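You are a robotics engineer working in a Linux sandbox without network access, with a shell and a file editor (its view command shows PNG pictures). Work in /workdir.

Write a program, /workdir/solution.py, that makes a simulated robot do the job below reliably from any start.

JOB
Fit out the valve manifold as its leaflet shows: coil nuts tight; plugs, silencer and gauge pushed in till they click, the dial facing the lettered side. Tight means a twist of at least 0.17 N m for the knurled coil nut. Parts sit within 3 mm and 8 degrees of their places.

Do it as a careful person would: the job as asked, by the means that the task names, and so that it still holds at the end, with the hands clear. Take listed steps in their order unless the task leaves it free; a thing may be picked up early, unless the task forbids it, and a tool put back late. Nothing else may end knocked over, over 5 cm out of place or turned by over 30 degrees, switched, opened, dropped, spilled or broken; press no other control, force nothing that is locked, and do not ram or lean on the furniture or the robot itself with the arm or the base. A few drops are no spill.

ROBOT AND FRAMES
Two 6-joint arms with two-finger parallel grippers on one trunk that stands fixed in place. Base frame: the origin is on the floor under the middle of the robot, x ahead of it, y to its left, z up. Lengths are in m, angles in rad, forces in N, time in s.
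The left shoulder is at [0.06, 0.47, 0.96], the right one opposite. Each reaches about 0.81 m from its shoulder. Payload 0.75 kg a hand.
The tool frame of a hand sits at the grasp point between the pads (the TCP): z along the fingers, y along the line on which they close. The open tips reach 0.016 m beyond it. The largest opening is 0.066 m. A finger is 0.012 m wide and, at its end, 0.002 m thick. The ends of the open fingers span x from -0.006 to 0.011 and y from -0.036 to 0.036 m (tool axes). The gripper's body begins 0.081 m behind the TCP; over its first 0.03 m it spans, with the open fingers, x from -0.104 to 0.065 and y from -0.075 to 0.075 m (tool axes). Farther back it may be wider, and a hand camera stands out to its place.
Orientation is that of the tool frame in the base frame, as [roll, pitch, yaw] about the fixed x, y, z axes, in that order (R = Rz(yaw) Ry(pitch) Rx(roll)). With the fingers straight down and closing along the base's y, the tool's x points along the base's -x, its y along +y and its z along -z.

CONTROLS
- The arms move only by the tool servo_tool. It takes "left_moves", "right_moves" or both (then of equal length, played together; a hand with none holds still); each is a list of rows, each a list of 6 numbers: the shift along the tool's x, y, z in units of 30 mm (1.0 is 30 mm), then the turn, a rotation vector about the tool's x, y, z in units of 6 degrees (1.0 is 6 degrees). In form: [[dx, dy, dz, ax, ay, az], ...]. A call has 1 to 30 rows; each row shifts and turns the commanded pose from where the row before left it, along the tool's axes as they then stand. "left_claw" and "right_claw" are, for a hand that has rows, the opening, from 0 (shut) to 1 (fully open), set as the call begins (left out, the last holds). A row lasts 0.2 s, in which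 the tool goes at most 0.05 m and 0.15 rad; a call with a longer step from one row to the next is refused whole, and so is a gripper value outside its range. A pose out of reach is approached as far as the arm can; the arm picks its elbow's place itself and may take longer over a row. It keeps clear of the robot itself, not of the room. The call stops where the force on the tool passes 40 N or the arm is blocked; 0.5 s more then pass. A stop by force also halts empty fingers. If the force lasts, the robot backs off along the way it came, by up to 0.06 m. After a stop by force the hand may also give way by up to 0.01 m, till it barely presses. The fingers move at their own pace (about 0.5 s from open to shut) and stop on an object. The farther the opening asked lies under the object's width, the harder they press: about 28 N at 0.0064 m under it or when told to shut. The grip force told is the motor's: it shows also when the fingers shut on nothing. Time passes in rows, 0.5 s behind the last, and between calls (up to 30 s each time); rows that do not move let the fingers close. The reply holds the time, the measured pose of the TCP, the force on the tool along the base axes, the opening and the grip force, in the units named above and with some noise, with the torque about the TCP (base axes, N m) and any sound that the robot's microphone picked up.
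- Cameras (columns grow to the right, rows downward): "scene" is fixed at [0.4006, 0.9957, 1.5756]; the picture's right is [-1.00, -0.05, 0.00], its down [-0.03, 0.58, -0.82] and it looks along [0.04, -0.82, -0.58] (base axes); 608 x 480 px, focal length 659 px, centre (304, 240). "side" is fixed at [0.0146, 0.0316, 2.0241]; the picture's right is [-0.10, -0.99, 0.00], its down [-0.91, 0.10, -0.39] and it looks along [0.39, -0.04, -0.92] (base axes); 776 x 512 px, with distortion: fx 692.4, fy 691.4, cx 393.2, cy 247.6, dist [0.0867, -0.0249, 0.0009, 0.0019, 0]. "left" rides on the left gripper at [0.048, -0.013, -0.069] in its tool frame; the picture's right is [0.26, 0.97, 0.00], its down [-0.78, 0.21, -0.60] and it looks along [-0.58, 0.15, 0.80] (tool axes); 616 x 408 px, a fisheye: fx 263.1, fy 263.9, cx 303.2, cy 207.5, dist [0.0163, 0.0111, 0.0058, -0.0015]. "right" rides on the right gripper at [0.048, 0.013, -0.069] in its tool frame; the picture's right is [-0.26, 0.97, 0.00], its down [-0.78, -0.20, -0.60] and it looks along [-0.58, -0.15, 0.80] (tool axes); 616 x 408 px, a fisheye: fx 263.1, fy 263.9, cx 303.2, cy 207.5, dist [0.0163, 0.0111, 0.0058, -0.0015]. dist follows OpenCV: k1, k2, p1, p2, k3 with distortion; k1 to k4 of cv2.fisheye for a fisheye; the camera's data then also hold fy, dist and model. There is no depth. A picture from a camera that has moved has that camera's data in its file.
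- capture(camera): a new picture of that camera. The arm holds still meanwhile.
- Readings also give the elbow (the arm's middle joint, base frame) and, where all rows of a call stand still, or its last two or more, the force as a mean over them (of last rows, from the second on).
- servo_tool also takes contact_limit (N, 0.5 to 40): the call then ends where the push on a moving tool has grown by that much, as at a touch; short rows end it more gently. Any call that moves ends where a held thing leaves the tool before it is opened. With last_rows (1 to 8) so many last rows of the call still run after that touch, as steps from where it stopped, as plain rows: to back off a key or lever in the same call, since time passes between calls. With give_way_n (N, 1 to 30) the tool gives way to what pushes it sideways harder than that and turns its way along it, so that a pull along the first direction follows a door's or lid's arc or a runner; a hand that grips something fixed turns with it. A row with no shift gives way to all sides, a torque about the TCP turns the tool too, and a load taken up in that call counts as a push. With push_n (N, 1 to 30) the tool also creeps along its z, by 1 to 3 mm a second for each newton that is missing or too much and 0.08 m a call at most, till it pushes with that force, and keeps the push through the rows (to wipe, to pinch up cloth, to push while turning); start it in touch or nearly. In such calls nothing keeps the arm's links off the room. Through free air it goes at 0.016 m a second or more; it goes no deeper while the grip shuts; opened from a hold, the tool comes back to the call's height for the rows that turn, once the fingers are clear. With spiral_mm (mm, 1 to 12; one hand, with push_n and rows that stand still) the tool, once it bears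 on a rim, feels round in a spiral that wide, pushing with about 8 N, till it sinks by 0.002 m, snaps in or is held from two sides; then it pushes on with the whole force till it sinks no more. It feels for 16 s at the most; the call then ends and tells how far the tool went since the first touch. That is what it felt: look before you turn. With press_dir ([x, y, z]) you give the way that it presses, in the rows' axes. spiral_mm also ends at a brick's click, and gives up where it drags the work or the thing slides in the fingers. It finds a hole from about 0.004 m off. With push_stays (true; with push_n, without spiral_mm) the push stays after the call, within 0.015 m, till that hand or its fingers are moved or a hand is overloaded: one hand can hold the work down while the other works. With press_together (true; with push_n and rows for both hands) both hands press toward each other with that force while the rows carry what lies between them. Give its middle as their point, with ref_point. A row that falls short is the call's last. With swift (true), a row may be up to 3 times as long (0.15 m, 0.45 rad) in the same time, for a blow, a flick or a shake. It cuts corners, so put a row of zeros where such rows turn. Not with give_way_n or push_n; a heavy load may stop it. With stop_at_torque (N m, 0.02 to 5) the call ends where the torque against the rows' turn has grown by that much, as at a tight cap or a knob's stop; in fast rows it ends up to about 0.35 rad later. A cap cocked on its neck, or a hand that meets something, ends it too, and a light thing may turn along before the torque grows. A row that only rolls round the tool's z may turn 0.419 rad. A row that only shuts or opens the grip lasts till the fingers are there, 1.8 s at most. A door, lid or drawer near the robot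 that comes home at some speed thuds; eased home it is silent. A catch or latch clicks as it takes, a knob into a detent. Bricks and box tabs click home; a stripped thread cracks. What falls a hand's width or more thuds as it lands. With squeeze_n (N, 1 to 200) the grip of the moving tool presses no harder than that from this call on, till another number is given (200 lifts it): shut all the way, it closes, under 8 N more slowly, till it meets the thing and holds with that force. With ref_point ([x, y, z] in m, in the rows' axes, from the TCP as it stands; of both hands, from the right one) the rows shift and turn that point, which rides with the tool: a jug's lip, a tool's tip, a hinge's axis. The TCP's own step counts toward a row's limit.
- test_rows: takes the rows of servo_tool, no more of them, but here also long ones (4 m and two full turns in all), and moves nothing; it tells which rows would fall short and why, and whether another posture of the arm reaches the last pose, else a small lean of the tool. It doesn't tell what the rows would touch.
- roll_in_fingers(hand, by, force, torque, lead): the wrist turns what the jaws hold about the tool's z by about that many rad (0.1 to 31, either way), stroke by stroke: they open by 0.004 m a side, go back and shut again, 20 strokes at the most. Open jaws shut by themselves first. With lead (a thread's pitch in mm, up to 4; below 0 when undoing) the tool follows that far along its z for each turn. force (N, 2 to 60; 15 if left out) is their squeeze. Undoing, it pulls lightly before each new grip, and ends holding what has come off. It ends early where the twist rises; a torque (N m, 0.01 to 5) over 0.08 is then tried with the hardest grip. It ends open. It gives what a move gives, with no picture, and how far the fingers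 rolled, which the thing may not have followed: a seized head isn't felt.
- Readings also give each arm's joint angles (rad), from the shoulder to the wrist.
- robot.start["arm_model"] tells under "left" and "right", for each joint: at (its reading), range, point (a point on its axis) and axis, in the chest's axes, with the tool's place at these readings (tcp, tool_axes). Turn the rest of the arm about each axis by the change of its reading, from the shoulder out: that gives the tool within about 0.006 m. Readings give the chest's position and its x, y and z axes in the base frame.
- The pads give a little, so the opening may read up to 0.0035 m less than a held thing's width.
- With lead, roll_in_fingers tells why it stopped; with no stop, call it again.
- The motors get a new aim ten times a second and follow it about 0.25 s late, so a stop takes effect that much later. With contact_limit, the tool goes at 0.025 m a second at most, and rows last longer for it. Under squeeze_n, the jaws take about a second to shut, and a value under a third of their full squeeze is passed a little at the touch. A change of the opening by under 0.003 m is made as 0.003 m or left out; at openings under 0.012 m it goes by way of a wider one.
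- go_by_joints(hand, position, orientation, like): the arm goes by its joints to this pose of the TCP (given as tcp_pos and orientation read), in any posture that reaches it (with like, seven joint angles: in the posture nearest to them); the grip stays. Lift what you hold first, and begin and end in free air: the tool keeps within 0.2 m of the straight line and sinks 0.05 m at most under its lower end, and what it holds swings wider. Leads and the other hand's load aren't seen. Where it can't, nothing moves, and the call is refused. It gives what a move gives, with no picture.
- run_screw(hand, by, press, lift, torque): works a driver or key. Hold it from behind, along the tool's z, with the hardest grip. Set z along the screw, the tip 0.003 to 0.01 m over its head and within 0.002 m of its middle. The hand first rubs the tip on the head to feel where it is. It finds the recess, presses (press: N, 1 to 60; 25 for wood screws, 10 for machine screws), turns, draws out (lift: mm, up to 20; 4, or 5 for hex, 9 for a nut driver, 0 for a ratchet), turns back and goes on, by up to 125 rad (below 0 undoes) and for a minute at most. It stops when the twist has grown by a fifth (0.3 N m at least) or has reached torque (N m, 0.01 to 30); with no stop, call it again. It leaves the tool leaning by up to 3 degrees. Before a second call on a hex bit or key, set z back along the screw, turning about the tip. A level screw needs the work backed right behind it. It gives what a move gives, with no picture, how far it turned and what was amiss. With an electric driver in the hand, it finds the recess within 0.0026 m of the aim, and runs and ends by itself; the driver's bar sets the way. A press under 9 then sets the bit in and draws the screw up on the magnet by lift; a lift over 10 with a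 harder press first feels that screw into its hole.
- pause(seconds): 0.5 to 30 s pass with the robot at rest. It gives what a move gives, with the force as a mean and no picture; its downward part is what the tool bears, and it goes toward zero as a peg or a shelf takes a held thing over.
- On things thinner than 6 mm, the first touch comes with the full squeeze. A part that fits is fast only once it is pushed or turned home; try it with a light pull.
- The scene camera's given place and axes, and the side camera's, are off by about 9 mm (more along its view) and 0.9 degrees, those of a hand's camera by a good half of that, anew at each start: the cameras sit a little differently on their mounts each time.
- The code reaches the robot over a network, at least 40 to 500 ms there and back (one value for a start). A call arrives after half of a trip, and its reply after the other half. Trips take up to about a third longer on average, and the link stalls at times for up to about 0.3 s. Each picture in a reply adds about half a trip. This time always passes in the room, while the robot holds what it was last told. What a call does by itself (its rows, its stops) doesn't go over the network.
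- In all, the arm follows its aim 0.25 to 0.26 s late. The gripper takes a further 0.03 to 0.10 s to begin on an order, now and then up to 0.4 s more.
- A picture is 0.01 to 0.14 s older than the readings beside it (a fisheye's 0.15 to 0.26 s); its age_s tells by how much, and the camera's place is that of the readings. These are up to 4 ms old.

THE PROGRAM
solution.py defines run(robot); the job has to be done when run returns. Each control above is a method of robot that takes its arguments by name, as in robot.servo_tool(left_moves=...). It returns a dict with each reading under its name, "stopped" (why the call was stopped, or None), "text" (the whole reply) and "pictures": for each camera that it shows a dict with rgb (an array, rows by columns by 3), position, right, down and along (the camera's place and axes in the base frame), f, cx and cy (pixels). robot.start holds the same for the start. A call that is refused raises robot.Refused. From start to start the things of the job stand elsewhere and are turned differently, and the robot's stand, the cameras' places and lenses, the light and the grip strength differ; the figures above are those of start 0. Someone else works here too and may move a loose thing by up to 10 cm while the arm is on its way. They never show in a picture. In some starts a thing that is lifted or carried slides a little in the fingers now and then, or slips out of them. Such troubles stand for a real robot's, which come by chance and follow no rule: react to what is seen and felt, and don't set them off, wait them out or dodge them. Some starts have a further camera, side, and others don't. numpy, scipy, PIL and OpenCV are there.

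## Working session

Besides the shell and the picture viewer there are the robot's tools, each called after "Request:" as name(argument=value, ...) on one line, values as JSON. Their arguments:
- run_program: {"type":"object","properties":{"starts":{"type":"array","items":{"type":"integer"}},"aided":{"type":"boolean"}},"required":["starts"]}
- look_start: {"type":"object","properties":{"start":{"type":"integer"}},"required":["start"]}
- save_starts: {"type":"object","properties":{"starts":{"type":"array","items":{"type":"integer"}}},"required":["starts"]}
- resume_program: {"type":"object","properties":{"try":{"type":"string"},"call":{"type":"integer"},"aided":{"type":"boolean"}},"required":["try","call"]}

Start 0 reads:
time: 0.0
left_tcp_pos: [0.3231, 0.7221, 1.0598]
left_orientation: [-3.115, -0.028, 3.142]
left_wrist_force: [-0.4, -0.1, -1.0]
left_wrist_torque: [-0.01, -0.03, 0.01]
left_gripper_width: 0.0659
left_gripper_force: 0.2
left_joint angles: [-0.764, 0.04, 0.0, 1.524, 0.0, 1.616, -0.763]
left_elbow: [0.1121, 0.52, 1.2569]
right_tcp_pos: [0.331, -0.7139, 1.0548]
right_orientation: [3.117, -0.028, 3.14]
right_wrist_force: [-1.1, -0.2, 0.1]
right_wrist_torque: [0.02, -0.02, -0.05]
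right_gripper_width: 0.0659
right_gripper_force: 0.1
right_joint angles: [-0.733, 0.042, 0.0, 1.538, -0.002, 1.6, -0.731]
right_elbow: [0.114, -0.5179, 1.2568]
chest position: [0.0, -0.0, 0.9602]
chest axes: [[1.0, 0.0, 0.0], [0.0, 1.0, 0.0], [0.0, 0.0, 1.0]]
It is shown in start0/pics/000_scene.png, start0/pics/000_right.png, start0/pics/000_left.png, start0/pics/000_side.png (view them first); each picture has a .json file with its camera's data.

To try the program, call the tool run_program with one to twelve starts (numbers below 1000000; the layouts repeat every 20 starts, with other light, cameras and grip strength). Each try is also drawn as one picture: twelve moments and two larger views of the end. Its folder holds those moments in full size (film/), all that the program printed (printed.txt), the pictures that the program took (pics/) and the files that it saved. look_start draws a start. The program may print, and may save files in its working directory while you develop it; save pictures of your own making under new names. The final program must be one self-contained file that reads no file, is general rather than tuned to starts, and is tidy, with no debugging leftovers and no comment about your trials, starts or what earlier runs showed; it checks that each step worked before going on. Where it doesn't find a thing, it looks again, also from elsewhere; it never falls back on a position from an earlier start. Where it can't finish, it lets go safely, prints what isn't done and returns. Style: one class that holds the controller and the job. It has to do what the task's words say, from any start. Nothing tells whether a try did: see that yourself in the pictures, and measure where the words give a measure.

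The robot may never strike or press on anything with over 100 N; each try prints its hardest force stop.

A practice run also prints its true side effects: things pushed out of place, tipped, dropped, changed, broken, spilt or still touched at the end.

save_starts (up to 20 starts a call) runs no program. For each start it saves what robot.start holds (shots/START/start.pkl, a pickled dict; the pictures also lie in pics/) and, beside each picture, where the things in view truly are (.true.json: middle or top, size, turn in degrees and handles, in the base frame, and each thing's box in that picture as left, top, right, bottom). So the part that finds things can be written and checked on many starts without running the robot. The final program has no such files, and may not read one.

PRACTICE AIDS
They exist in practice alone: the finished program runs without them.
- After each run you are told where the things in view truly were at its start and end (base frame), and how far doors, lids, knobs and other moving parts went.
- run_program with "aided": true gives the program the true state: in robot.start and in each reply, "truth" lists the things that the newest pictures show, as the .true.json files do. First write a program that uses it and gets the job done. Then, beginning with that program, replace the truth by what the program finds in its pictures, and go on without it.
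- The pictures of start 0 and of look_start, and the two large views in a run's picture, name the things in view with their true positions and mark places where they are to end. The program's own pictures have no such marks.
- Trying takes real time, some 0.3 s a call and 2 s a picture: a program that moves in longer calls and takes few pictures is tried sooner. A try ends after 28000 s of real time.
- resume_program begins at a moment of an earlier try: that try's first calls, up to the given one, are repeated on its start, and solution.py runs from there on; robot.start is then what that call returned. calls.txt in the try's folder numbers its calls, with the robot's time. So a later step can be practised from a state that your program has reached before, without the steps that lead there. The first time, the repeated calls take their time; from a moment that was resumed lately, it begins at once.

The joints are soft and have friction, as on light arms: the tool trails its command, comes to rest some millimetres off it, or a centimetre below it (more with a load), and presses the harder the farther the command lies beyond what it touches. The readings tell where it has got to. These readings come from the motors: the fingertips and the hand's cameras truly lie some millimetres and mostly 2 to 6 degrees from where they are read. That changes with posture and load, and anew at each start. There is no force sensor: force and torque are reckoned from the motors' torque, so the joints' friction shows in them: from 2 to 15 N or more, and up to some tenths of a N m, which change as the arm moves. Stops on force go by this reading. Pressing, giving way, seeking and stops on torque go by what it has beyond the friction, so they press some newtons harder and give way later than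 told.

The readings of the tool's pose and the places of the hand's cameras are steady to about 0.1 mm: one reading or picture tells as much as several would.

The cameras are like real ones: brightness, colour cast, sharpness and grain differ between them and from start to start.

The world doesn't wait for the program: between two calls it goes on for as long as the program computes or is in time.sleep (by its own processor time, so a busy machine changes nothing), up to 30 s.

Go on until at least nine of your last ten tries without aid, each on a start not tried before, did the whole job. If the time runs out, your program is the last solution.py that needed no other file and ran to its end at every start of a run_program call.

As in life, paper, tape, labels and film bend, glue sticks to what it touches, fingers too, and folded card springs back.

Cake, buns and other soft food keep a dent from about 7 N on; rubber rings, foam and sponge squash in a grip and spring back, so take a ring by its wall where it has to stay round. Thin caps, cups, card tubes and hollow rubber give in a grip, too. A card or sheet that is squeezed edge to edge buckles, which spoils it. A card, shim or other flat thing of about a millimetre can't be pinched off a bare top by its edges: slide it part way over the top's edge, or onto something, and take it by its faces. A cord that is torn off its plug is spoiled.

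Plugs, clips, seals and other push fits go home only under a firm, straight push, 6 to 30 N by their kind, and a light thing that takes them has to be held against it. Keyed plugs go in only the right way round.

```bash
cd /workdir; ls -laR . | head -50; nproc; free -g; python3 -V; cat start0/pics/*.json
```

```text
.:
total 16
drwxr-xr-x  4 agent agent 4096 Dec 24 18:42 .
drwxr-xr-x 22 root  root  4096 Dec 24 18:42 ..
drwxr-xr-x  2 agent agent 4096 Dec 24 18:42 pics
drwxr-xr-x  3 agent agent 4096 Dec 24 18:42 start0

./pics:
total 8
drwxr-xr-x 2 agent agent 4096 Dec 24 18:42 .
drwxr-xr-x 4 agent agent 4096 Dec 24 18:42 ..

./start0:
total 12
drwxr-xr-x 3 agent agent 4096 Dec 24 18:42 .
drwxr-xr-x 4 agent agent 4096 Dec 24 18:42 ..
drwxr-xr-x 2 agent agent 4096 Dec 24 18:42 pics

./start0/pics:
total 1608
drwxr-xr-x 2 agent agent   4096 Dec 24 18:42 .
drwxr-xr-x 3 agent agent   4096 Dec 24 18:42 ..
-rw-r--r-- 1 agent agent    275 Jan  1  1970 000_left.json
-rw-r--r-- 1 agent agent 296971 Jan  1  1970 000_left.png
-rw-r--r-- 1 agent agent    275 Jan  1  1970 000_right.json
-rw-r--r-- 1 agent agent 313572 Jan  1  1970 000_right.png
-rw-r--r-- 1 agent agent    198 Jan  1  1970 000_scene.json
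-rw-r--r-- 1 agent agent 487285 Jan  1  1970 000_scene.png
-rw-r--r-- 1 agent agent    276 Jan  1  1970 000_side.json
-rw-r--r-- 1 agent agent 516539 Jan  1  1970 000_side.png
2
               total        used        free      shared  buff/cache   available
Mem:               3           0           3           0           0           3
Swap:              0           0           0
Python 3.13.15
{"position": [0.2773, 0.7111, 1.1305], "right": [-0.2575, 0.9661, -0.0184], "down": [0.7909, 0.2216, 0.5704], "along": [0.5552, 0.1322, -0.8211], "f": 263.1, "cx": 303.2, "cy": 207.5, "fy": 263.9, "dist": [0.0163, 0.0111, 0.0058, -0.0015], "model": "fisheye", "age_s": 0.195}{"position": [0.2855, -0.7028, 1.1269], "right": [0.2581, 0.966, 0.0152], "down": [0.7915, -0.2203, 0.5702], "along": [0.5542, -0.1351, -0.8214], "f": 263.1, "cx": 303.2, "cy": 207.5, "fy": 263.9, "dist": [0.0163, 0.0111, 0.0058, -0.0015], "model": "fisheye", "age_s": 0.183}{"position": [0.4006, 0.9957, 1.5756], "right": [-0.9985, -0.0541, 0.0], "down": [-0.0312, 0.5759, -0.8169], "along": [0.0442, -0.8157, -0.5768], "f": 659.4, "cx": 304.0, "cy": 240.0, "age_s": 0.04}{"position": [0.0146, 0.0316, 2.0241], "right": [-0.1039, -0.9946, 0.0], "down": [-0.9143, 0.0955, -0.3935], "along": [0.3914, -0.0409, -0.9193], "f": 692.4, "cx": 393.2, "cy": 247.6, "fy": 691.4, "dist": [0.0867, -0.0249, 0.0009, 0.0019, 0], "model": "radial", "age_s": 0.03}
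```

View /workdir/start0/pics/000_scene.png

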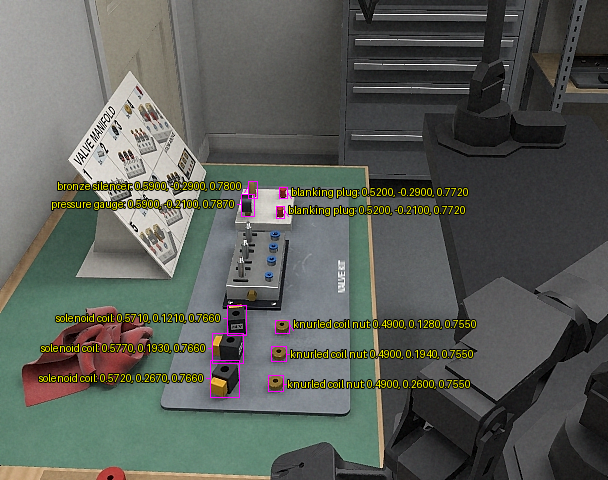

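View /workdir/start0/pics/000_side.png

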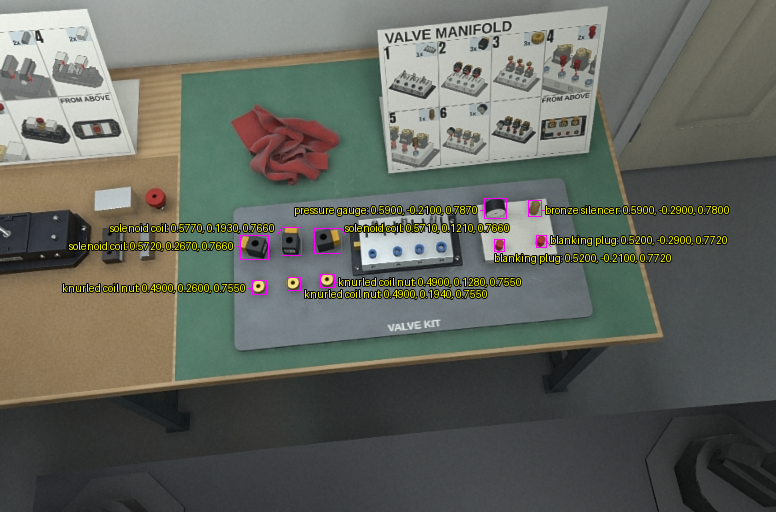

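View /workdir/start0/pics/000_left.png

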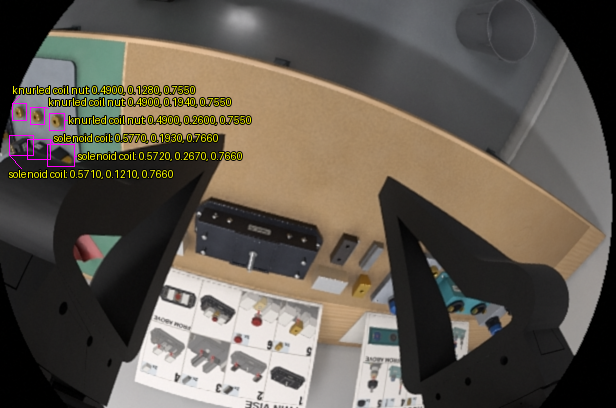

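View /workdir/start0/pics/000_right.png

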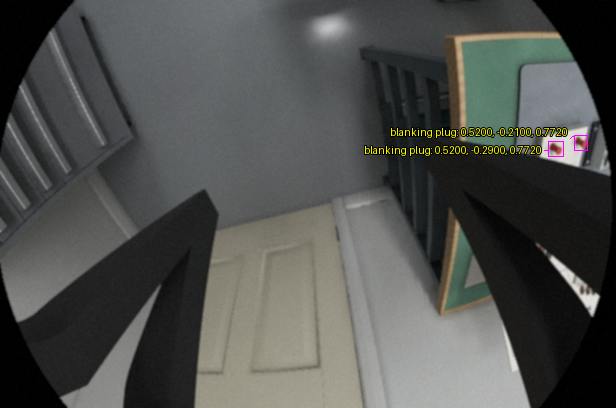

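Request:
save_starts(starts=[0,1,2,3,4,5,6,7,8,9,10,11,12,13,14,15,16,17,18,19])

```text
shots/0: start.pkl, pics/000_scene.true.json, pics/000_right.true.json, pics/000_left.true.json, pics/000_side.true.json
shots/1: start.pkl, pics/000_scene.true.json, pics/000_right.true.json, pics/000_left.true.json, pics/000_side.true.json
shots/2: start.pkl, pics/000_scene.true.json, pics/000_right.true.json, pics/000_left.true.json, pics/000_side.true.json
shots/3: start.pkl, pics/000_scene.true.json, pics/000_right.true.json, pics/000_left.true.json, pics/000_side.true.json
shots/4: start.pkl, pics/000_scene.true.json, pics/000_right.true.json, pics/000_left.true.json, pics/000_side.true.json
shots/5: start.pkl, pics/000_scene.true.json, pics/000_right.true.json, pics/000_left.true.json, pics/000_side.true.json
shots/6: start.pkl, pics/000_scene.true.json, pics/000_right.true.json, pics/000_left.true.json, pics/000_side.true.json
shots/7: start.pkl, pics/000_scene.true.json, pics/000_right.true.json, pics/000_left.true.json, pics/000_side.true.json
shots/8: start.pkl, pics/000_scene.true.json, pics/000_right.true.json, pics/000_left.true.json, pics/000_side.true.json
shots/9: start.pkl, pics/000_scene.true.json, pics/000_right.true.json, pics/000_left.true.json, pics/000_side.true.json
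shots/10: start.pkl, pics/000_scene.true.json, pics/000_right.true.json, pics/000_left.true.json, pics/000_side.true.json
shots/11: start.pkl, pics/000_scene.true.json, pics/000_right.true.json, pics/000_left.true.json, pics/000_side.true.json
shots/12: start.pkl, pics/000_scene.true.json, pics/000_right.true.json, pics/000_left.true.json, pics/000_side.true.json
shots/13: start.pkl, pics/000_scene.true.json, pics/000_right.true.json, pics/000_left.true.json, pics/000_side.true.json
shots/14: start.pkl, pics/000_scene.true.json, pics/000_right.true.json, pics/000_left.true.json, pics/000_side.true.json
shots/15: start.pkl, pics/000_scene.true.json, pics/000_right.true.json, pics/000_left.true.json, pics/000_side.true.json
shots/16: start.pkl, pics/000_scene.true.json, pics/000_right.true.json, pics/000_left.true.json, pics/000_side.true.json
shots/17: start.pkl, pics/000_scene.true.json, pics/000_right.true.json, pics/000_left.true.json, pics/000_side.true.json
shots/18: start.pkl, pics/000_scene.true.json, pics/000_right.true.json, pics/000_left.true.json, pics/000_side.true.json
shots/19: start.pkl, pics/000_scene.true.json, pics/000_right.true.json, pics/000_left.true.json, pics/000_side.true.json
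```

```bash
cd /workdir; ls shots/0 shots/0/pics shots/1/pics; cat shots/0/pics/000_side.true.json; echo; python3 -c "
import pickle
d=pickle.load(open('shots/0/start.pkl','rb'))
for k,v in d.items():
    if k=='pictures':
        for c,p in v.items(): print(c,{a:(b.shape if a=='rgb' else b) for a,b in p.items()})
    else: print(k,':',v)
"; pip list 2>/dev/null
```

```text
shots/0:
pics
start.pkl

shots/0/pics:
000_left.json
000_left.png
000_left.true.json
000_right.json
000_right.png
000_right.true.json
000_scene.json
000_scene.png
000_scene.true.json
000_side.json
000_side.png
000_side.true.json

shots/1/pics:
000_left.json
000_left.png
000_left.true.json
000_right.json
000_right.png
000_right.true.json
000_scene.json
000_scene.png
000_scene.true.json
000_side.json
000_side.png
000_side.true.json
{"time_s": 0.0, "things": [{"name": "solenoid coil", "centre": [0.572, 0.267, 0.766], "size": [0.03, 0.046, 0.037], "yaw": -20.0, "tilt": 0, "foot_top_z": [0.748, 0.785], "box": [240, 235, 268, 259]}, {"name": "solenoid coil", "centre": [0.577, 0.193, 0.766], "size": [0.03, 0.046, 0.037], "yaw": -98.0, "tilt": 0, "foot_top_z": [0.748, 0.785], "box": [281, 227, 301, 255]}, {"name": "solenoid coil", "centre": [0.571, 0.121, 0.766], "size": [0.03, 0.046, 0.037], "yaw": -170.0, "tilt": 0, "foot_top_z": [0.748, 0.785], "box": [314, 228, 341, 253]}, {"name": "knurled coil nut", "centre": [0.49, 0.26, 0.755], "size": [0.023, 0.023, 0.014], "yaw": -90.0, "tilt": 0, "foot_top_z": [0.748, 0.762], "box": [252, 280, 266, 294]}, {"name": "knurled coil nut", "centre": [0.49, 0.194, 0.755], "size": [0.023, 0.023, 0.014], "yaw": -90.0, "tilt": 0, "foot_top_z": [0.748, 0.762], "box": [287, 277, 300, 290]}, {"name": "knurled coil nut", "centre": [0.49, 0.128, 0.755], "size": [0.023, 0.023, 0.014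], "yaw": -90.0, "tilt": 0, "foot_top_z": [0.748, 0.762], "box": [320, 274, 334, 287]}, {"name": "pressure gauge", "centre": [0.59, -0.21, 0.787], "size": [0.04, 0.022, 0.061], "yaw": -90.0, "tilt": 0, "foot_top_z": [0.757, 0.818], "box": [484, 198, 506, 218]}, {"name": "blanking plug", "centre": [0.52, -0.21, 0.772], "size": [0.016, 0.016, 0.031], "yaw": -90.0, "tilt": 0, "foot_top_z": [0.757, 0.788], "box": [494, 239, 504, 251]}, {"name": "blanking plug", "centre": [0.52, -0.29, 0.772], "size": [0.016, 0.016, 0.031], "yaw": -90.0, "tilt": 0, "foot_top_z": [0.757, 0.788], "box": [536, 235, 546, 247]}, {"name": "bronze silencer", "centre": [0.59, -0.29, 0.78], "size": [0.019, 0.019, 0.047], "yaw": -90.0, "tilt": 0, "foot_top_z": [0.757, 0.804], "box": [528, 200, 541, 216]}]}
stopped : None
text : time: 0.0
left_tcp_pos: [0.3231, 0.7221, 1.0598]
left_orientation: [-3.115, -0.028, 3.142]
left_wrist_force: [-0.4, -0.1, -1.0]
left_wrist_torque: [-0.01, -0.03, 0.01]
left_gripper_width: 0.0659
left_gripper_force: 0.2
left_joint angles: [-0.764, 0.04, 0.0, 1.524, 0.0, 1.616, -0.763]
left_elbow: [0.1121, 0.52, 1.2569]
right_tcp_pos: [0.331, -0.7139, 1.0548]
right_orientation: [3.117, -0.028, 3.14]
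right_wrist_force: [-1.1, -0.2, 0.1]
right_wrist_torque: [0.02, -0.02, -0.05]
right_gripper_width: 0.0659
right_gripper_force: 0.1
right_joint angles: [-0.733, 0.042, 0.0, 1.538, -0.002, 1.6, -0.731]
right_elbow: [0.114, -0.5179, 1.2568]
chest position: [0.0, -0.0, 0.9602]
chest axes: [[1.0, 0.0, 0.0], [0.0, 1.0, 0.0], [0.0, 0.0, 1.0]]
time : 0.0
left_tcp_pos : [0.3231, 0.7221, 1.0598]
left_orientation : [-3.115, -0.028, 3.142]
left_wrist_force : [-0.4, -0.1, -1.0]
left_wrist_torque : [-0.01, -0.03, 0.01]
left_gripper_width : 0.0659
left_gripper_force : 0.2
left_joint angles : [-0.764, 0.04, 0.0, 1.524, 0.0, 1.616, -0.763]
left_elbow : [0.1121, 0.52, 1.2569]
right_tcp_pos : [0.331, -0.7139, 1.0548]
right_orientation : [3.117, -0.028, 3.14]
right_wrist_force : [-1.1, -0.2, 0.1]
right_wrist_torque : [0.02, -0.02, -0.05]
right_gripper_width : 0.0659
right_gripper_force : 0.1
right_joint angles : [-0.733, 0.042, 0.0, 1.538, -0.002, 1.6, -0.731]
right_elbow : [0.114, -0.5179, 1.2568]
chest position : [0.0, -0.0, 0.9602]
chest axes : [[1.0, 0.0, 0.0], [0.0, 1.0, 0.0], [0.0, 0.0, 1.0]]
scene {'position': array([0.4006, 0.9957, 1.5756]), 'right': array([-0.9985, -0.0541,  0.    ]), 'down': array([-0.0312,  0.5759, -0.8169]), 'along': array([ 0.0442, -0.8157, -0.5768]), 'f': 659.4, 'cx': 304.0, 'cy': 240.0, 'age_s': 0.04, 'rgb': (480, 608, 3)}
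right {'position': array([ 0.2855, -0.7028,  1.1269]), 'right': array([0.2581, 0.966 , 0.0152]), 'down': array([ 0.7915, -0.2203,  0.5702]), 'along': array([ 0.5542, -0.1351, -0.8214]), 'f': 263.1, 'cx': 303.2, 'cy': 207.5, 'fy': 263.9, 'dist': array([ 0.0163,  0.0111,  0.0058, -0.0015]), 'model': 'fisheye', 'age_s': 0.183, 'rgb': (408, 616, 3)}
left {'position': array([0.2773, 0.7111, 1.1305]), 'right': array([-0.2575,  0.9661, -0.0184]), 'down': array([0.7909, 0.2216, 0.5704]), 'along': array([ 0.5552,  0.1322, -0.8211]), 'f': 263.1, 'cx': 303.2, 'cy': 207.5, 'fy': 263.9, 'dist': array([ 0.0163,  0.0111,  0.0058, -0.0015]), 'model': 'fisheye', 'age_s': 0.195, 'rgb': (408, 616, 3)}
side {'position': array([0.0146, 0.0316, 2.0241]), 'right': array([-0.1039, -0.9946,  0.    ]), 'down': array([-0.9143,  0.0955, -0.3935]), 'along': array([ 0.3914, -0.0409, -0.9193]), 'f': 692.4, 'cx': 393.2, 'cy': 247.6, 'fy': 691.4, 'dist': array([ 0.0867, -0.0249,  0.0009,  0.0019,  0.    ]), 'model': 'radial', 'age_s': 0.03, 'rgb': (512, 776, 3)}
arm_model : {'left': {'at': [-0.76376, 0.04102, 0.0, 1.52315, -0.0007, 1.61548, -0.76358], 'range': [[-3.05433, 3.05433], [-1.81514, 1.22173], [0.0, 0.0], [0.03491, 3.10669], [-3.05433, 3.05433], [-1.8326, 2.19911], [-3.05433, 3.05433]], 'point': [[0.06, 0.47, -0.048], [0.06, 0.47, 0.0], [0.06, 0.47, 0.0], [0.1119, 0.5196, 0.2973], [0.2563, 0.658, 0.2986], [0.3285, 0.7271, 0.2993], [0.3256, 0.7244, 0.1946]], 'axis': [[0.0, 0.0, -1.0], [-0.6916, 0.7223, 0.0], [0.0, 0.0, 0.0], [-0.6916, 0.7223, 0.0], [-0.7223, -0.6916, -0.0067], [-0.6916, 0.7223, 0.0007], [0.0278, 0.0257, 0.9993]], 'slides': [False, False, False, False, False, False, False], 'tcp': [0.323, 0.722, 0.0997], 'tool_axes': [[-0.9996, -0.0006, 0.0271], [-0.0013, 0.9997, -0.0257], [-0.027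, -0.0257, -0.9993]]}, 'right': {'at': [-0.73217, 0.04206, 0.0, 1.53764, -0.00192, 1.59959, -0.73112], 'range': [[-3.05433, 3.05433], [-1.81514, 1.22173], [0.0, 0.0], [0.03491, 3.10669], [-3.05433, 3.05433], [-1.8326, 2.19911], [-3.05433, 3.05433]], 'point': [[0.06, -0.47, -0.0481], [0.06, -0.47, 0.0], [0.06, -0.47, 0.0], [0.1136, -0.5182, 0.2972], [0.2624, -0.6519, 0.2955], [0.3367, -0.7188, 0.2946], [0.3336, -0.7163, 0.1899]], 'axis': [[0.0, 0.0, 1.0], [0.6685, 0.7437, 0.0], [0.0, 0.0, 0.0], [0.6685, 0.7437, 0.0], [0.7437, -0.6685, -0.0088], [0.6685, 0.7437, -0.002], [-0.0293, 0.0237, -0.9993]], 'slides': [False, False, False, False, False, False, False], 'tcp': [0.3309, -0.714, 0.095], 'tool_axes': [[-0.9996, 0.0016, 0.0286], [0.0023, 0.9997, 0.0236], [-0.0285, 0.0237, -0.9993]]}}
```

View /workdir/pics/scenes0.png

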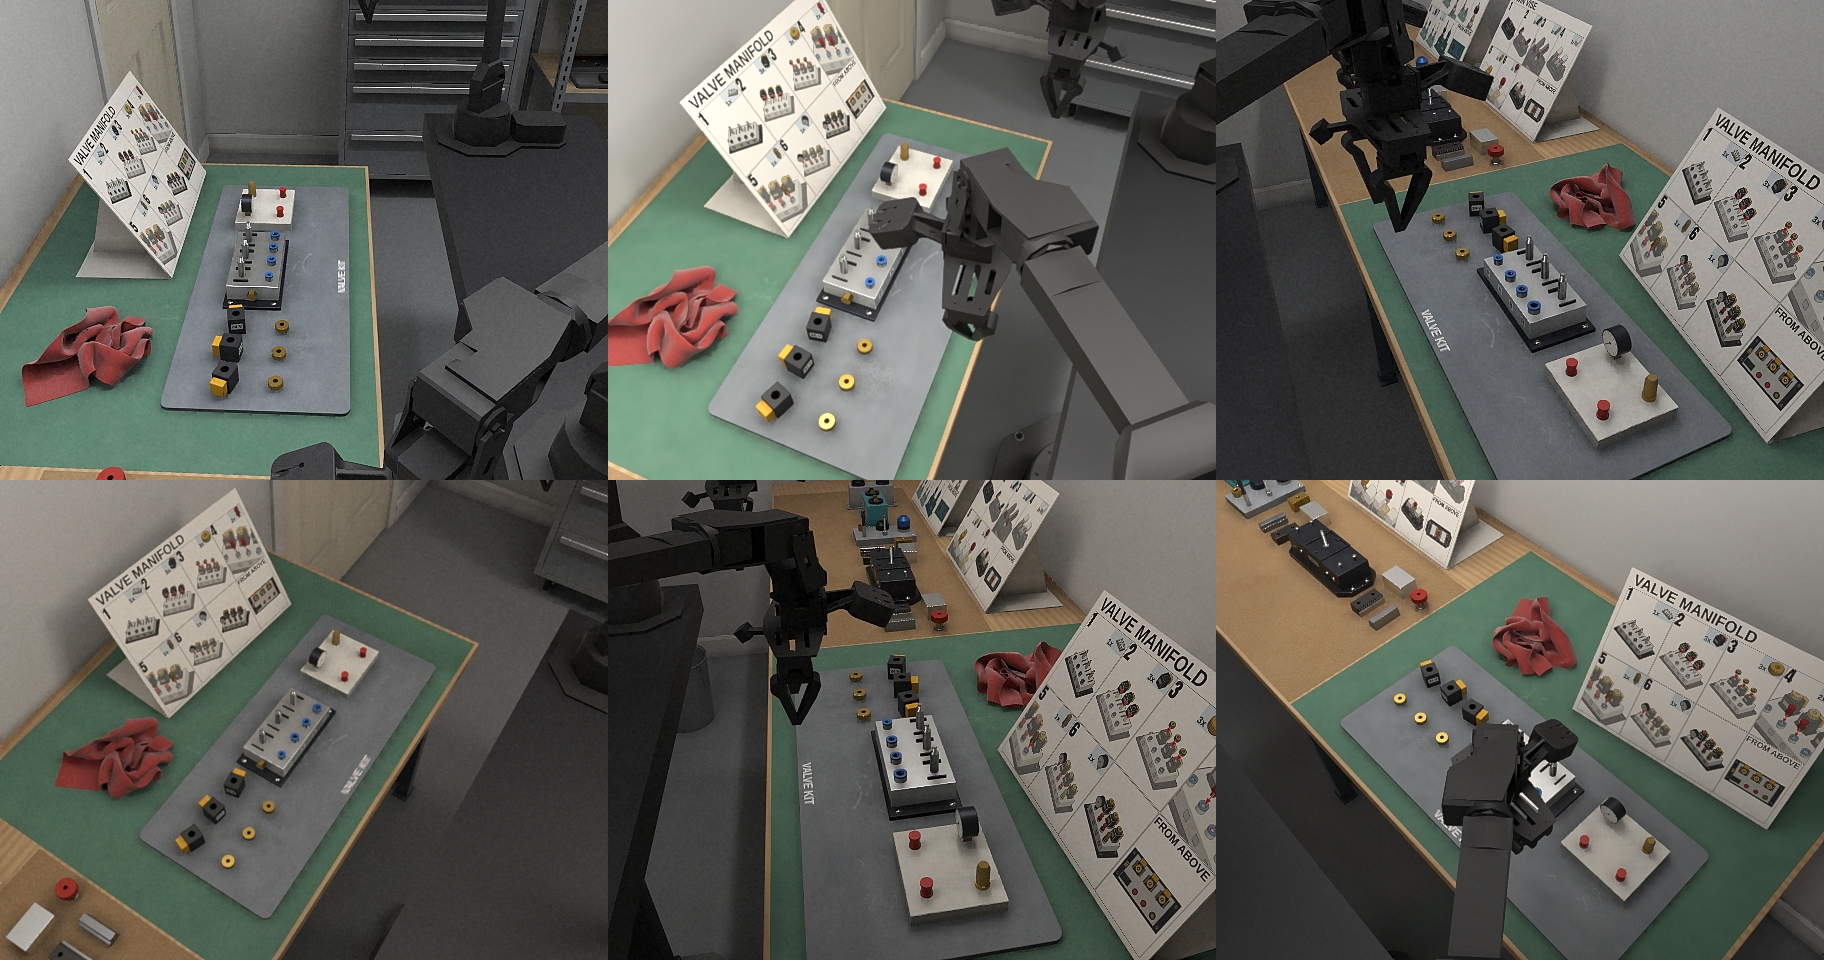

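View /workdir/pics/scenes6.png

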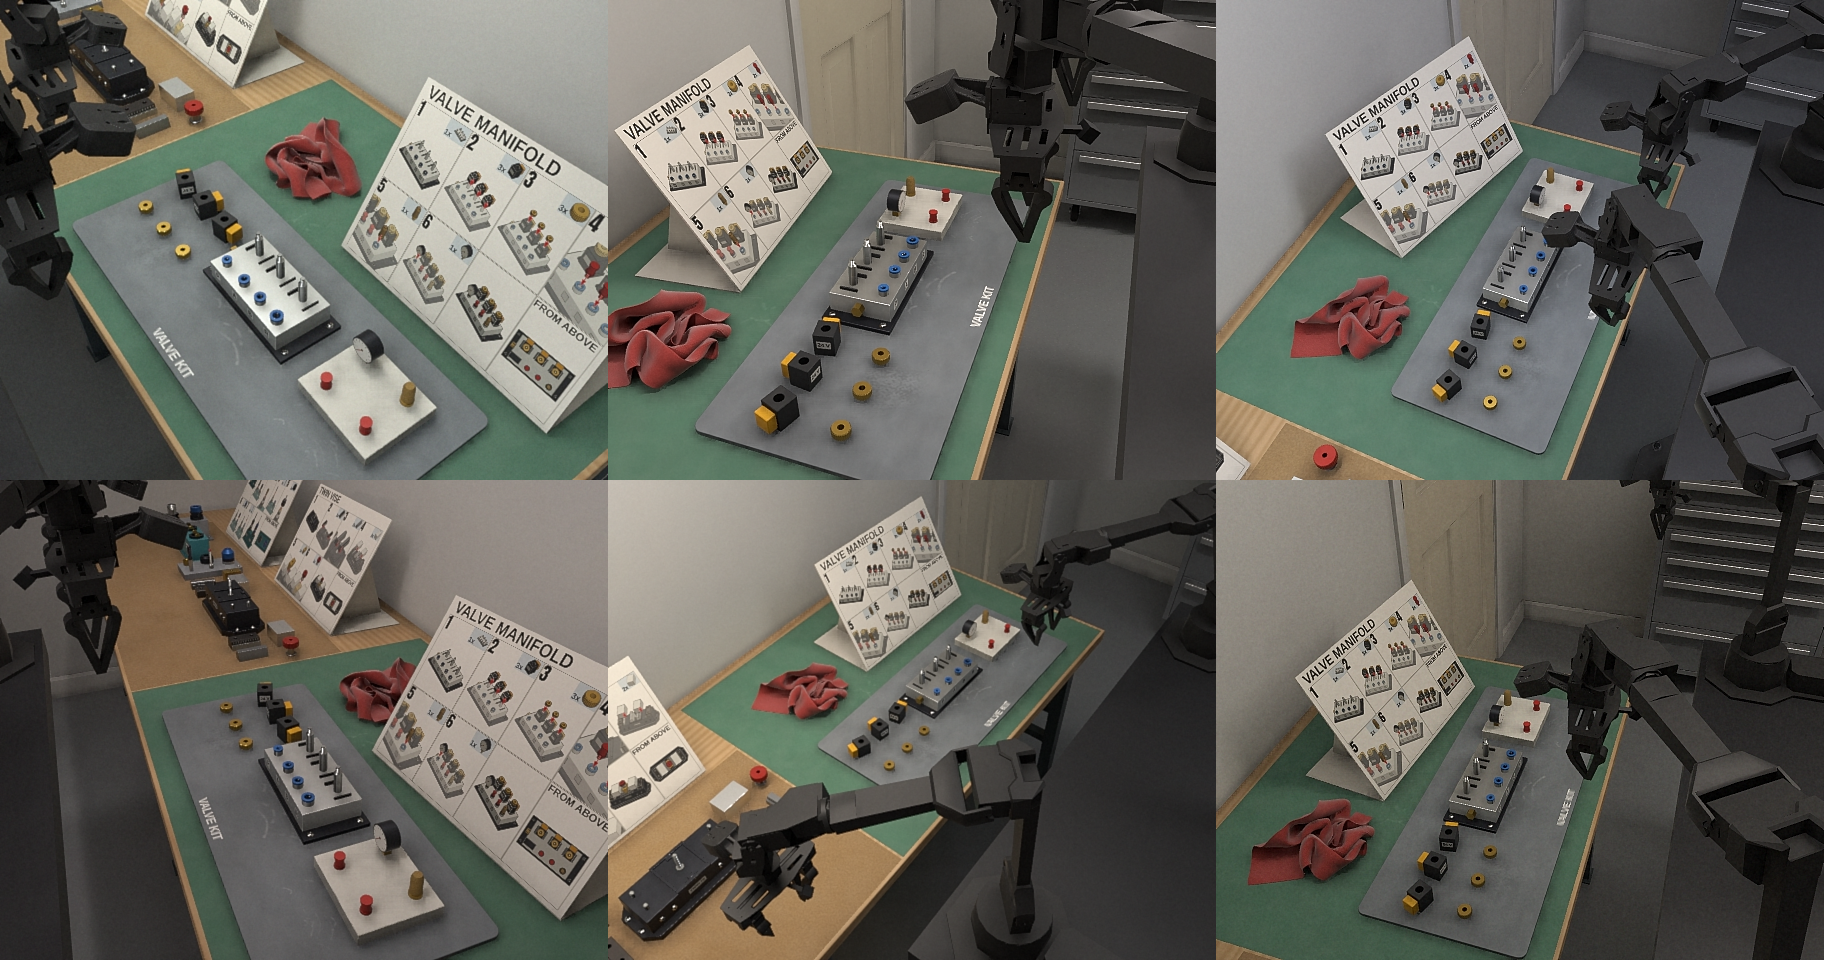

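View /workdir/pics/scenes12.png

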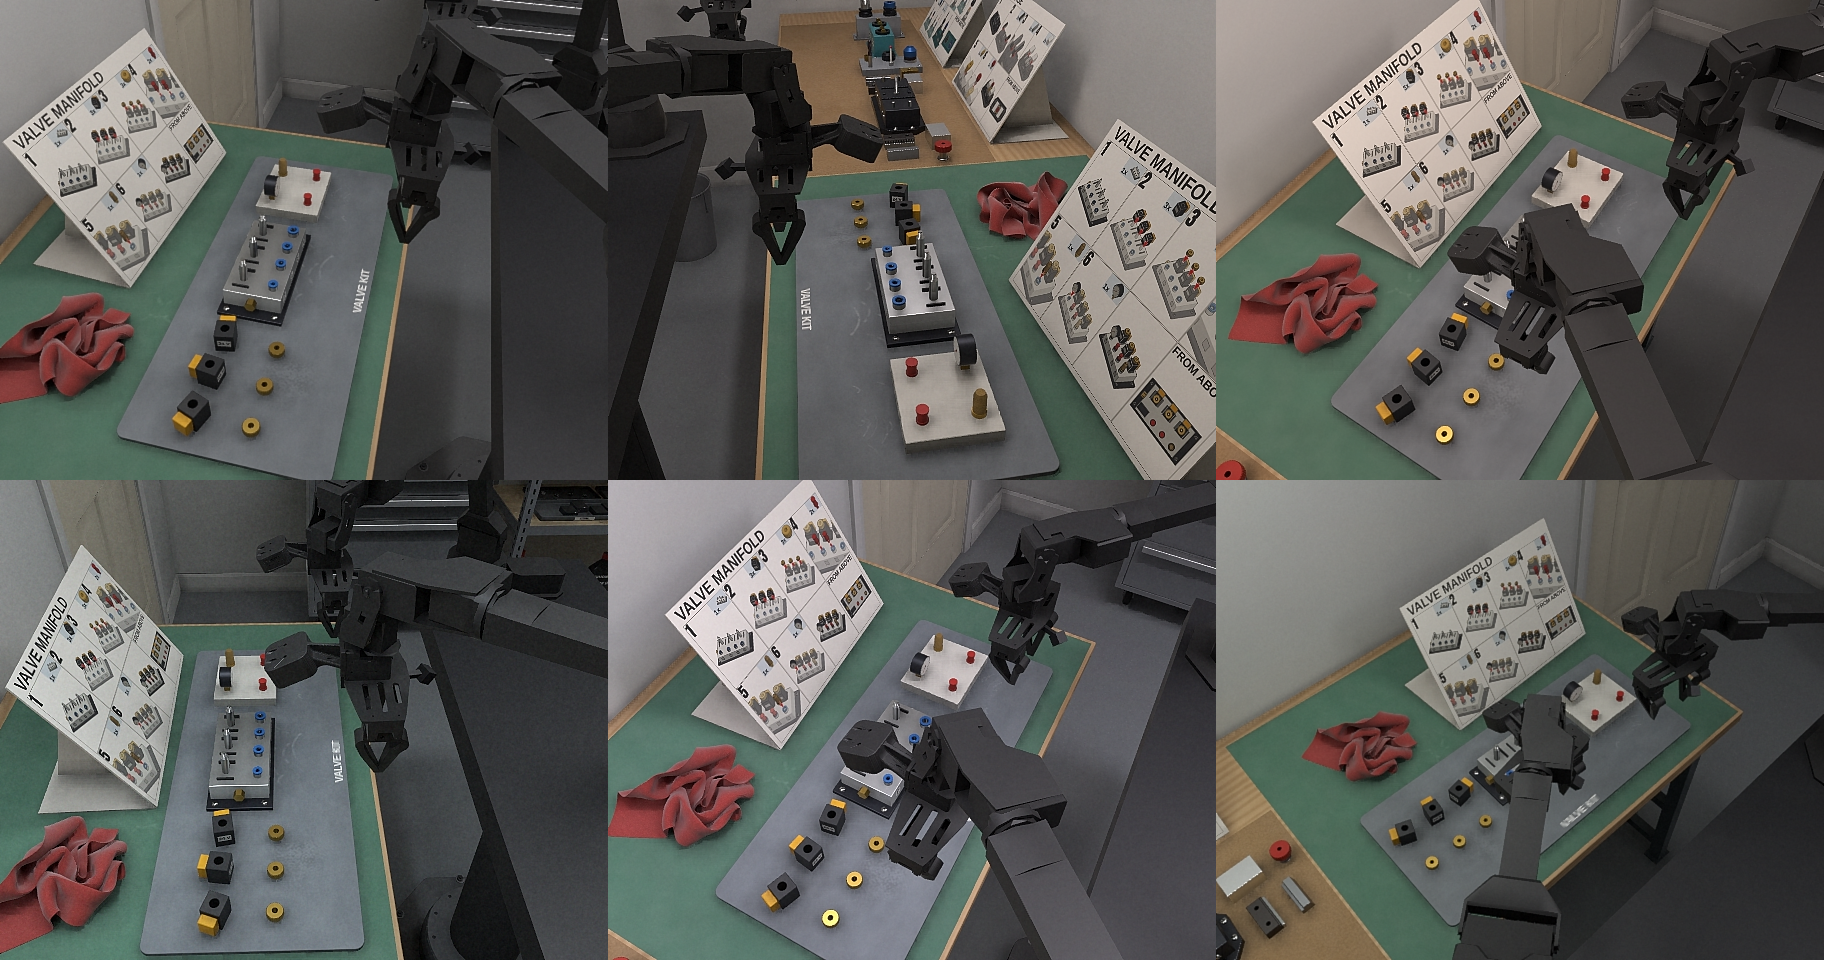

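```bash
cd /workdir; python3 - <<'E'
import json,glob
seen={}
for f in sorted(glob.glob('shots/*/pics/*.true.json')):
    t=json.load(open(f))
    for x in t['things']:
        y={k:v for k,v in x.items() if k!='box'}
        seen.setdefault(json.dumps(y),[]).append(f.split('/')[1])
    for k in t:
        if k not in('things','time_s'): print(f,k,t[k])
for k,v in sorted(seen.items()): print(k,len(set(v)))
E
```

```text
{"name": "blanking plug", "centre": [0.52, -0.21, 0.772], "size": [0.016, 0.016, 0.031], "yaw": -90.0, "tilt": 0, "foot_top_z": [0.757, 0.788]} 20
{"name": "blanking plug", "centre": [0.52, -0.29, 0.772], "size": [0.016, 0.016, 0.031], "yaw": -90.0, "tilt": 0, "foot_top_z": [0.757, 0.788]} 20
{"name": "bronze silencer", "centre": [0.59, -0.29, 0.78], "size": [0.019, 0.019, 0.047], "yaw": -90.0, "tilt": 0, "foot_top_z": [0.757, 0.804]} 20
{"name": "fixed jaw", "centre": [0.61, 0.542, 0.751], "size": [0.036, 0.07, 0.022], "yaw": 92.0, "tilt": 0, "foot_top_z": [0.74, 0.762]} 2
{"name": "fixed jaw", "centre": [0.61, 0.898, 0.751], "size": [0.036, 0.07, 0.022], "yaw": -92.0, "tilt": 0, "foot_top_z": [0.74, 0.762]} 2
{"name": "knurled coil nut", "centre": [0.49, 0.128, 0.755], "size": [0.023, 0.023, 0.014], "yaw": -90.0, "tilt": 0, "foot_top_z": [0.748, 0.762]} 20
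{"name": "knurled coil nut", "centre": [0.49, 0.194, 0.755], "size": [0.023, 0.023, 0.014], "yaw": -90.0, "tilt": 0, "foot_top_z": [0.748, 0.762]} 20
{"name": "knurled coil nut", "centre": [0.49, 0.26, 0.755], "size": [0.023, 0.023, 0.014], "yaw": -90.0, "tilt": 0, "foot_top_z": [0.748, 0.762]} 20
{"name": "leaflet", "centre": [0.789, -0.143, 0.873], "size": [0.42, 0.193, 0.265], "yaw": -88.0, "tilt": 0, "foot_top_z": [0.74, 1.005]} 1
{"name": "leaflet", "centre": [0.812, -0.202, 0.873], "size": [0.42, 0.193, 0.265], "yaw": -84.0, "tilt": 0, "foot_top_z": [0.74, 1.005]} 1
{"name": "pressure gauge", "centre": [0.59, -0.21, 0.787], "size": [0.04, 0.022, 0.061], "yaw": -90.0, "tilt": 0, "foot_top_z": [0.757, 0.818]} 20
{"name": "sliding jaw", "centre": [0.61, 0.478, 0.751], "size": [0.025, 0.07, 0.022], "yaw": 92.0, "tilt": 0, "foot_top_z": [0.74, 0.762]} 4
{"name": "sliding jaw", "centre": [0.61, 0.962, 0.751], "size": [0.025, 0.07, 0.022], "yaw": -92.0, "tilt": 0, "foot_top_z": [0.74, 0.762]} 2
{"name": "solenoid coil", "centre": [0.571, 0.121, 0.766], "size": [0.03, 0.046, 0.037], "yaw": -170.0, "tilt": 0, "foot_top_z": [0.748, 0.785]} 20
{"name": "solenoid coil", "centre": [0.572, 0.267, 0.766], "size": [0.03, 0.046, 0.037], "yaw": -20.0, "tilt": 0, "foot_top_z": [0.748, 0.785]} 20
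{"name": "solenoid coil", "centre": [0.577, 0.193, 0.766], "size": [0.03, 0.046, 0.037], "yaw": -98.0, "tilt": 0, "foot_top_z": [0.748, 0.785]} 20
{"name": "valve kit board", "centre": [0.52, -0.03, 0.754], "size": [0.676, 0.296, 0.028], "yaw": -90.0, "tilt": 0, "foot_top_z": [0.74, 0.768]} 18
{"name": "valve manifold", "centre": [0.55, -0.03, 0.79], "size": [0.216, 0.108, 0.085], "yaw": -90.0, "tilt": 0, "foot_top_z": [0.748, 0.833]} 18
```

Request:
look_start(start=6)

```text
time: 0.0
left_tcp_pos: [0.3743, 0.1878, 1.0111]
left_orientation: [3.133, -0.009, 3.141]
left_wrist_force: [0.4, -0.1, 0.0]
left_wrist_torque: [0.01, 0.05, 0.01]
left_gripper_width: 0.0659
left_gripper_force: 0.0
left_joint angles: [0.731, 0.23, 0.0, 1.433, 0.0, 1.492, 0.731]
left_elbow: [0.1538, 0.386, 1.239]
right_tcp_pos: [0.2676, -0.1113, 1.0743]
right_orientation: [-3.133, -0.005, -3.14]
right_wrist_force: [0.5, 0.8, 0.2]
right_wrist_torque: [-0.01, -0.01, -0.03]
right_gripper_width: 0.0659
right_gripper_force: 0.0
right_joint angles: [1.045, 0.201, 0.0, 1.262, 0.002, 1.688, 1.044]
right_elbow: [0.119, -0.368, 1.2418]
chest position: [-0.0001, 0.0001, 0.9599]
chest axes: [[1.0, 0.0, 0.0], [0.0, 1.0, 0.0], [0.0, 0.0, 1.0]]
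pictures: runs/002_start6/pics/000_scene.png, runs/002_start6/pics/000_right.png, runs/002_start6/pics/000_left.png, runs/002_start6/pics/000_side.png
```

View /workdir/runs/002_start6/pics/000_scene.png

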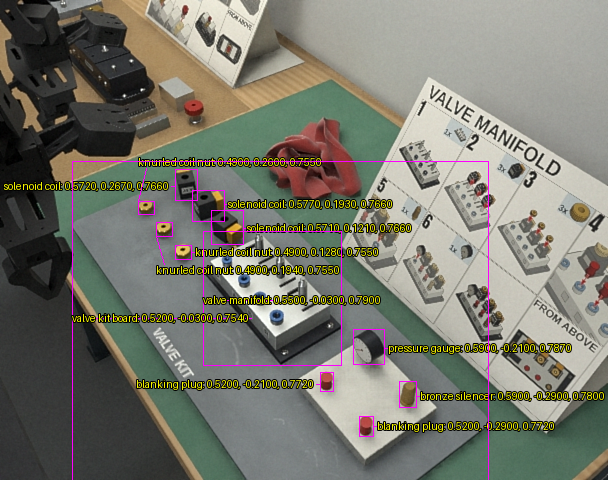

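View /workdir/runs/002_start6/pics/000_left.png

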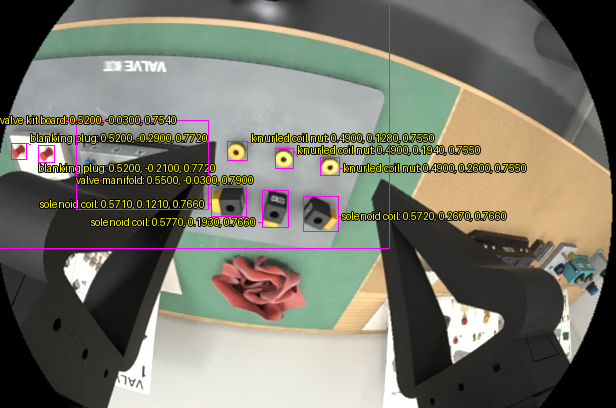

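```bash
mkdir -p /workdir/dev && cd /workdir/dev; cat > explib.py <<'E'
import numpy as np, pickle, cv2, time
from scipy.spatial.transform import Rotation as Rot
np.set_printoptions(precision=4, suppress=True, linewidth=160)
DOWN = np.diag([-1.0, 1.0, -1.0])
def rz(a): return Rot.from_euler('z', a).as_matrix()
def ry(a): return Rot.from_euler('y', a).as_matrix()
def rx(a): return Rot.from_euler('x', a).as_matrix()
class X:
    def __init__(s, robot):
        s.r = robot; s.last = robot.start; s.log = [('start', {}, robot.start)]
    def call(s, name, **kw):
        try:
            o = getattr(s.r, name)(**kw)
        except s.r.Refused as e:
            print('REFUSED', name, e); return None
        s.log.append((name, kw, o))
        if 'left_tcp_pos' in o: s.last = o
        return o
    def pose(s, h):
        return np.array(s.last[h + '_tcp_pos']), Rot.from_euler('xyz', s.last[h + '_orientation']).as_matrix()
    def rows(s, h, p, R, step=0.03, ang=0.12, n=None):
        p0, R0 = s.pose(h)
        rv = Rot.from_matrix(R0.T @ R).as_rotvec()
        if n is None: n = int(max(1, np.ceil(np.linalg.norm(p - p0) / step), np.ceil(np.linalg.norm(rv) / ang)))
        out = []
        for i in range(n):
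            Ri = R0 @ Rot.from_rotvec(rv * i / n).as_matrix()
            out.append(list(Ri.T @ (p - p0) / n / 0.03) + list(rv / n / np.radians(6)))
        return [[float(v) for v in r] for r in out]
    def go(s, h, p, R, it=1, step=0.03, **kw):
        p = np.array(p, float)
        for k in range(it):
            rows = s.rows(h, p, R, step)
            while rows:
                o = s.call('servo_tool', **{h + '_moves': rows[:30]}, **kw); rows = rows[30:]
            q, Q = s.pose(h)
            print(h, 't', s.last['time'], 'err', (q - p) * 1000, np.degrees(Rot.from_matrix(Q @ R.T).as_rotvec()), 'F', s.last[h + '_wrist_force'], s.last['stopped'])
        return o
    def shot(s, cam):
        return s.call('capture', camera=cam)
    def save(s):
        pickle.dump(s.log, open('log.pkl', 'wb'))
E
cat > e1.py <<'E'
def run(robot):
    x = X(robot)
    print([k for k in dir(robot) if not k.startswith('_')])
    o = x.call('servo_tool', right_moves=[[0]*6]); print(o['text'], o.keys(), o['pictures'].keys())
    o = x.call('servo_tool', right_moves=[[0]*6]); print(o['text'])
    o = x.call('test_rows', right_moves=[[-1,0,0,0,0,0]]*20); print(o)
    x.go('left', [0.35, 0.35, 1.0], DOWN, 2)
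    x.go('right', [0.5, -0.2, 0.98], DOWN, 3)
    o = x.shot('right'); print(o['text'])
    x.shot('scene'); x.shot('side')
    for z, xx in ((0.95, 0.72), (0.86, 0.665)):
        for y in (-0.05, -0.15, -0.25, -0.35):
            x.go('right', [xx + (y + 0.2) * -0.1, y, z], ry(-0.45) @ DOWN, 1)
            x.shot('right')
    x.go('right', [0.55, -0.25, 0.95], DOWN, 1)
    x.go('right', [0.55, -0.25, 0.87], DOWN, 2); x.shot('right')
    x.go('right', [0.50, -0.25, 0.84], DOWN, 2); x.shot('right')
    x.go('right', [0.50, -0.15, 0.90], DOWN, 1); x.shot('right')
    x.go('right', [0.53, -0.03, 0.90], DOWN, 2); x.shot('right')
    x.go('right', [0.53, -0.03, 0.86], DOWN, 2); x.shot('right')
    x.go('right', [0.47, -0.03, 0.83], DOWN, 2); x.shot('right')
    x.go('right', [0.45, -0.03, 0.80], ry(-0.4) @ DOWN, 2); x.shot('right')
    x.go('right', [0.45, -0.1, 0.95], DOWN, 1)
    x.go('right', [0.35, -0.3, 1.0], DOWN, 1)
    x.go('left', [0.53, 0.19, 0.90], DOWN, 2); x.shot('left')
    x.go('left', [0.53, 0.19, 0.83], DOWN, 2); x.shot('left')
    x.go('left', [0.48, 0.19, 0.80], DOWN, 2); x.shot('left')
    x.go('left', [0.48, 0.19, 0.95], DOWN, 1)
    x.save()
E
cat explib.py e1.py > ../solution.py
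```

```text
(no output)
```

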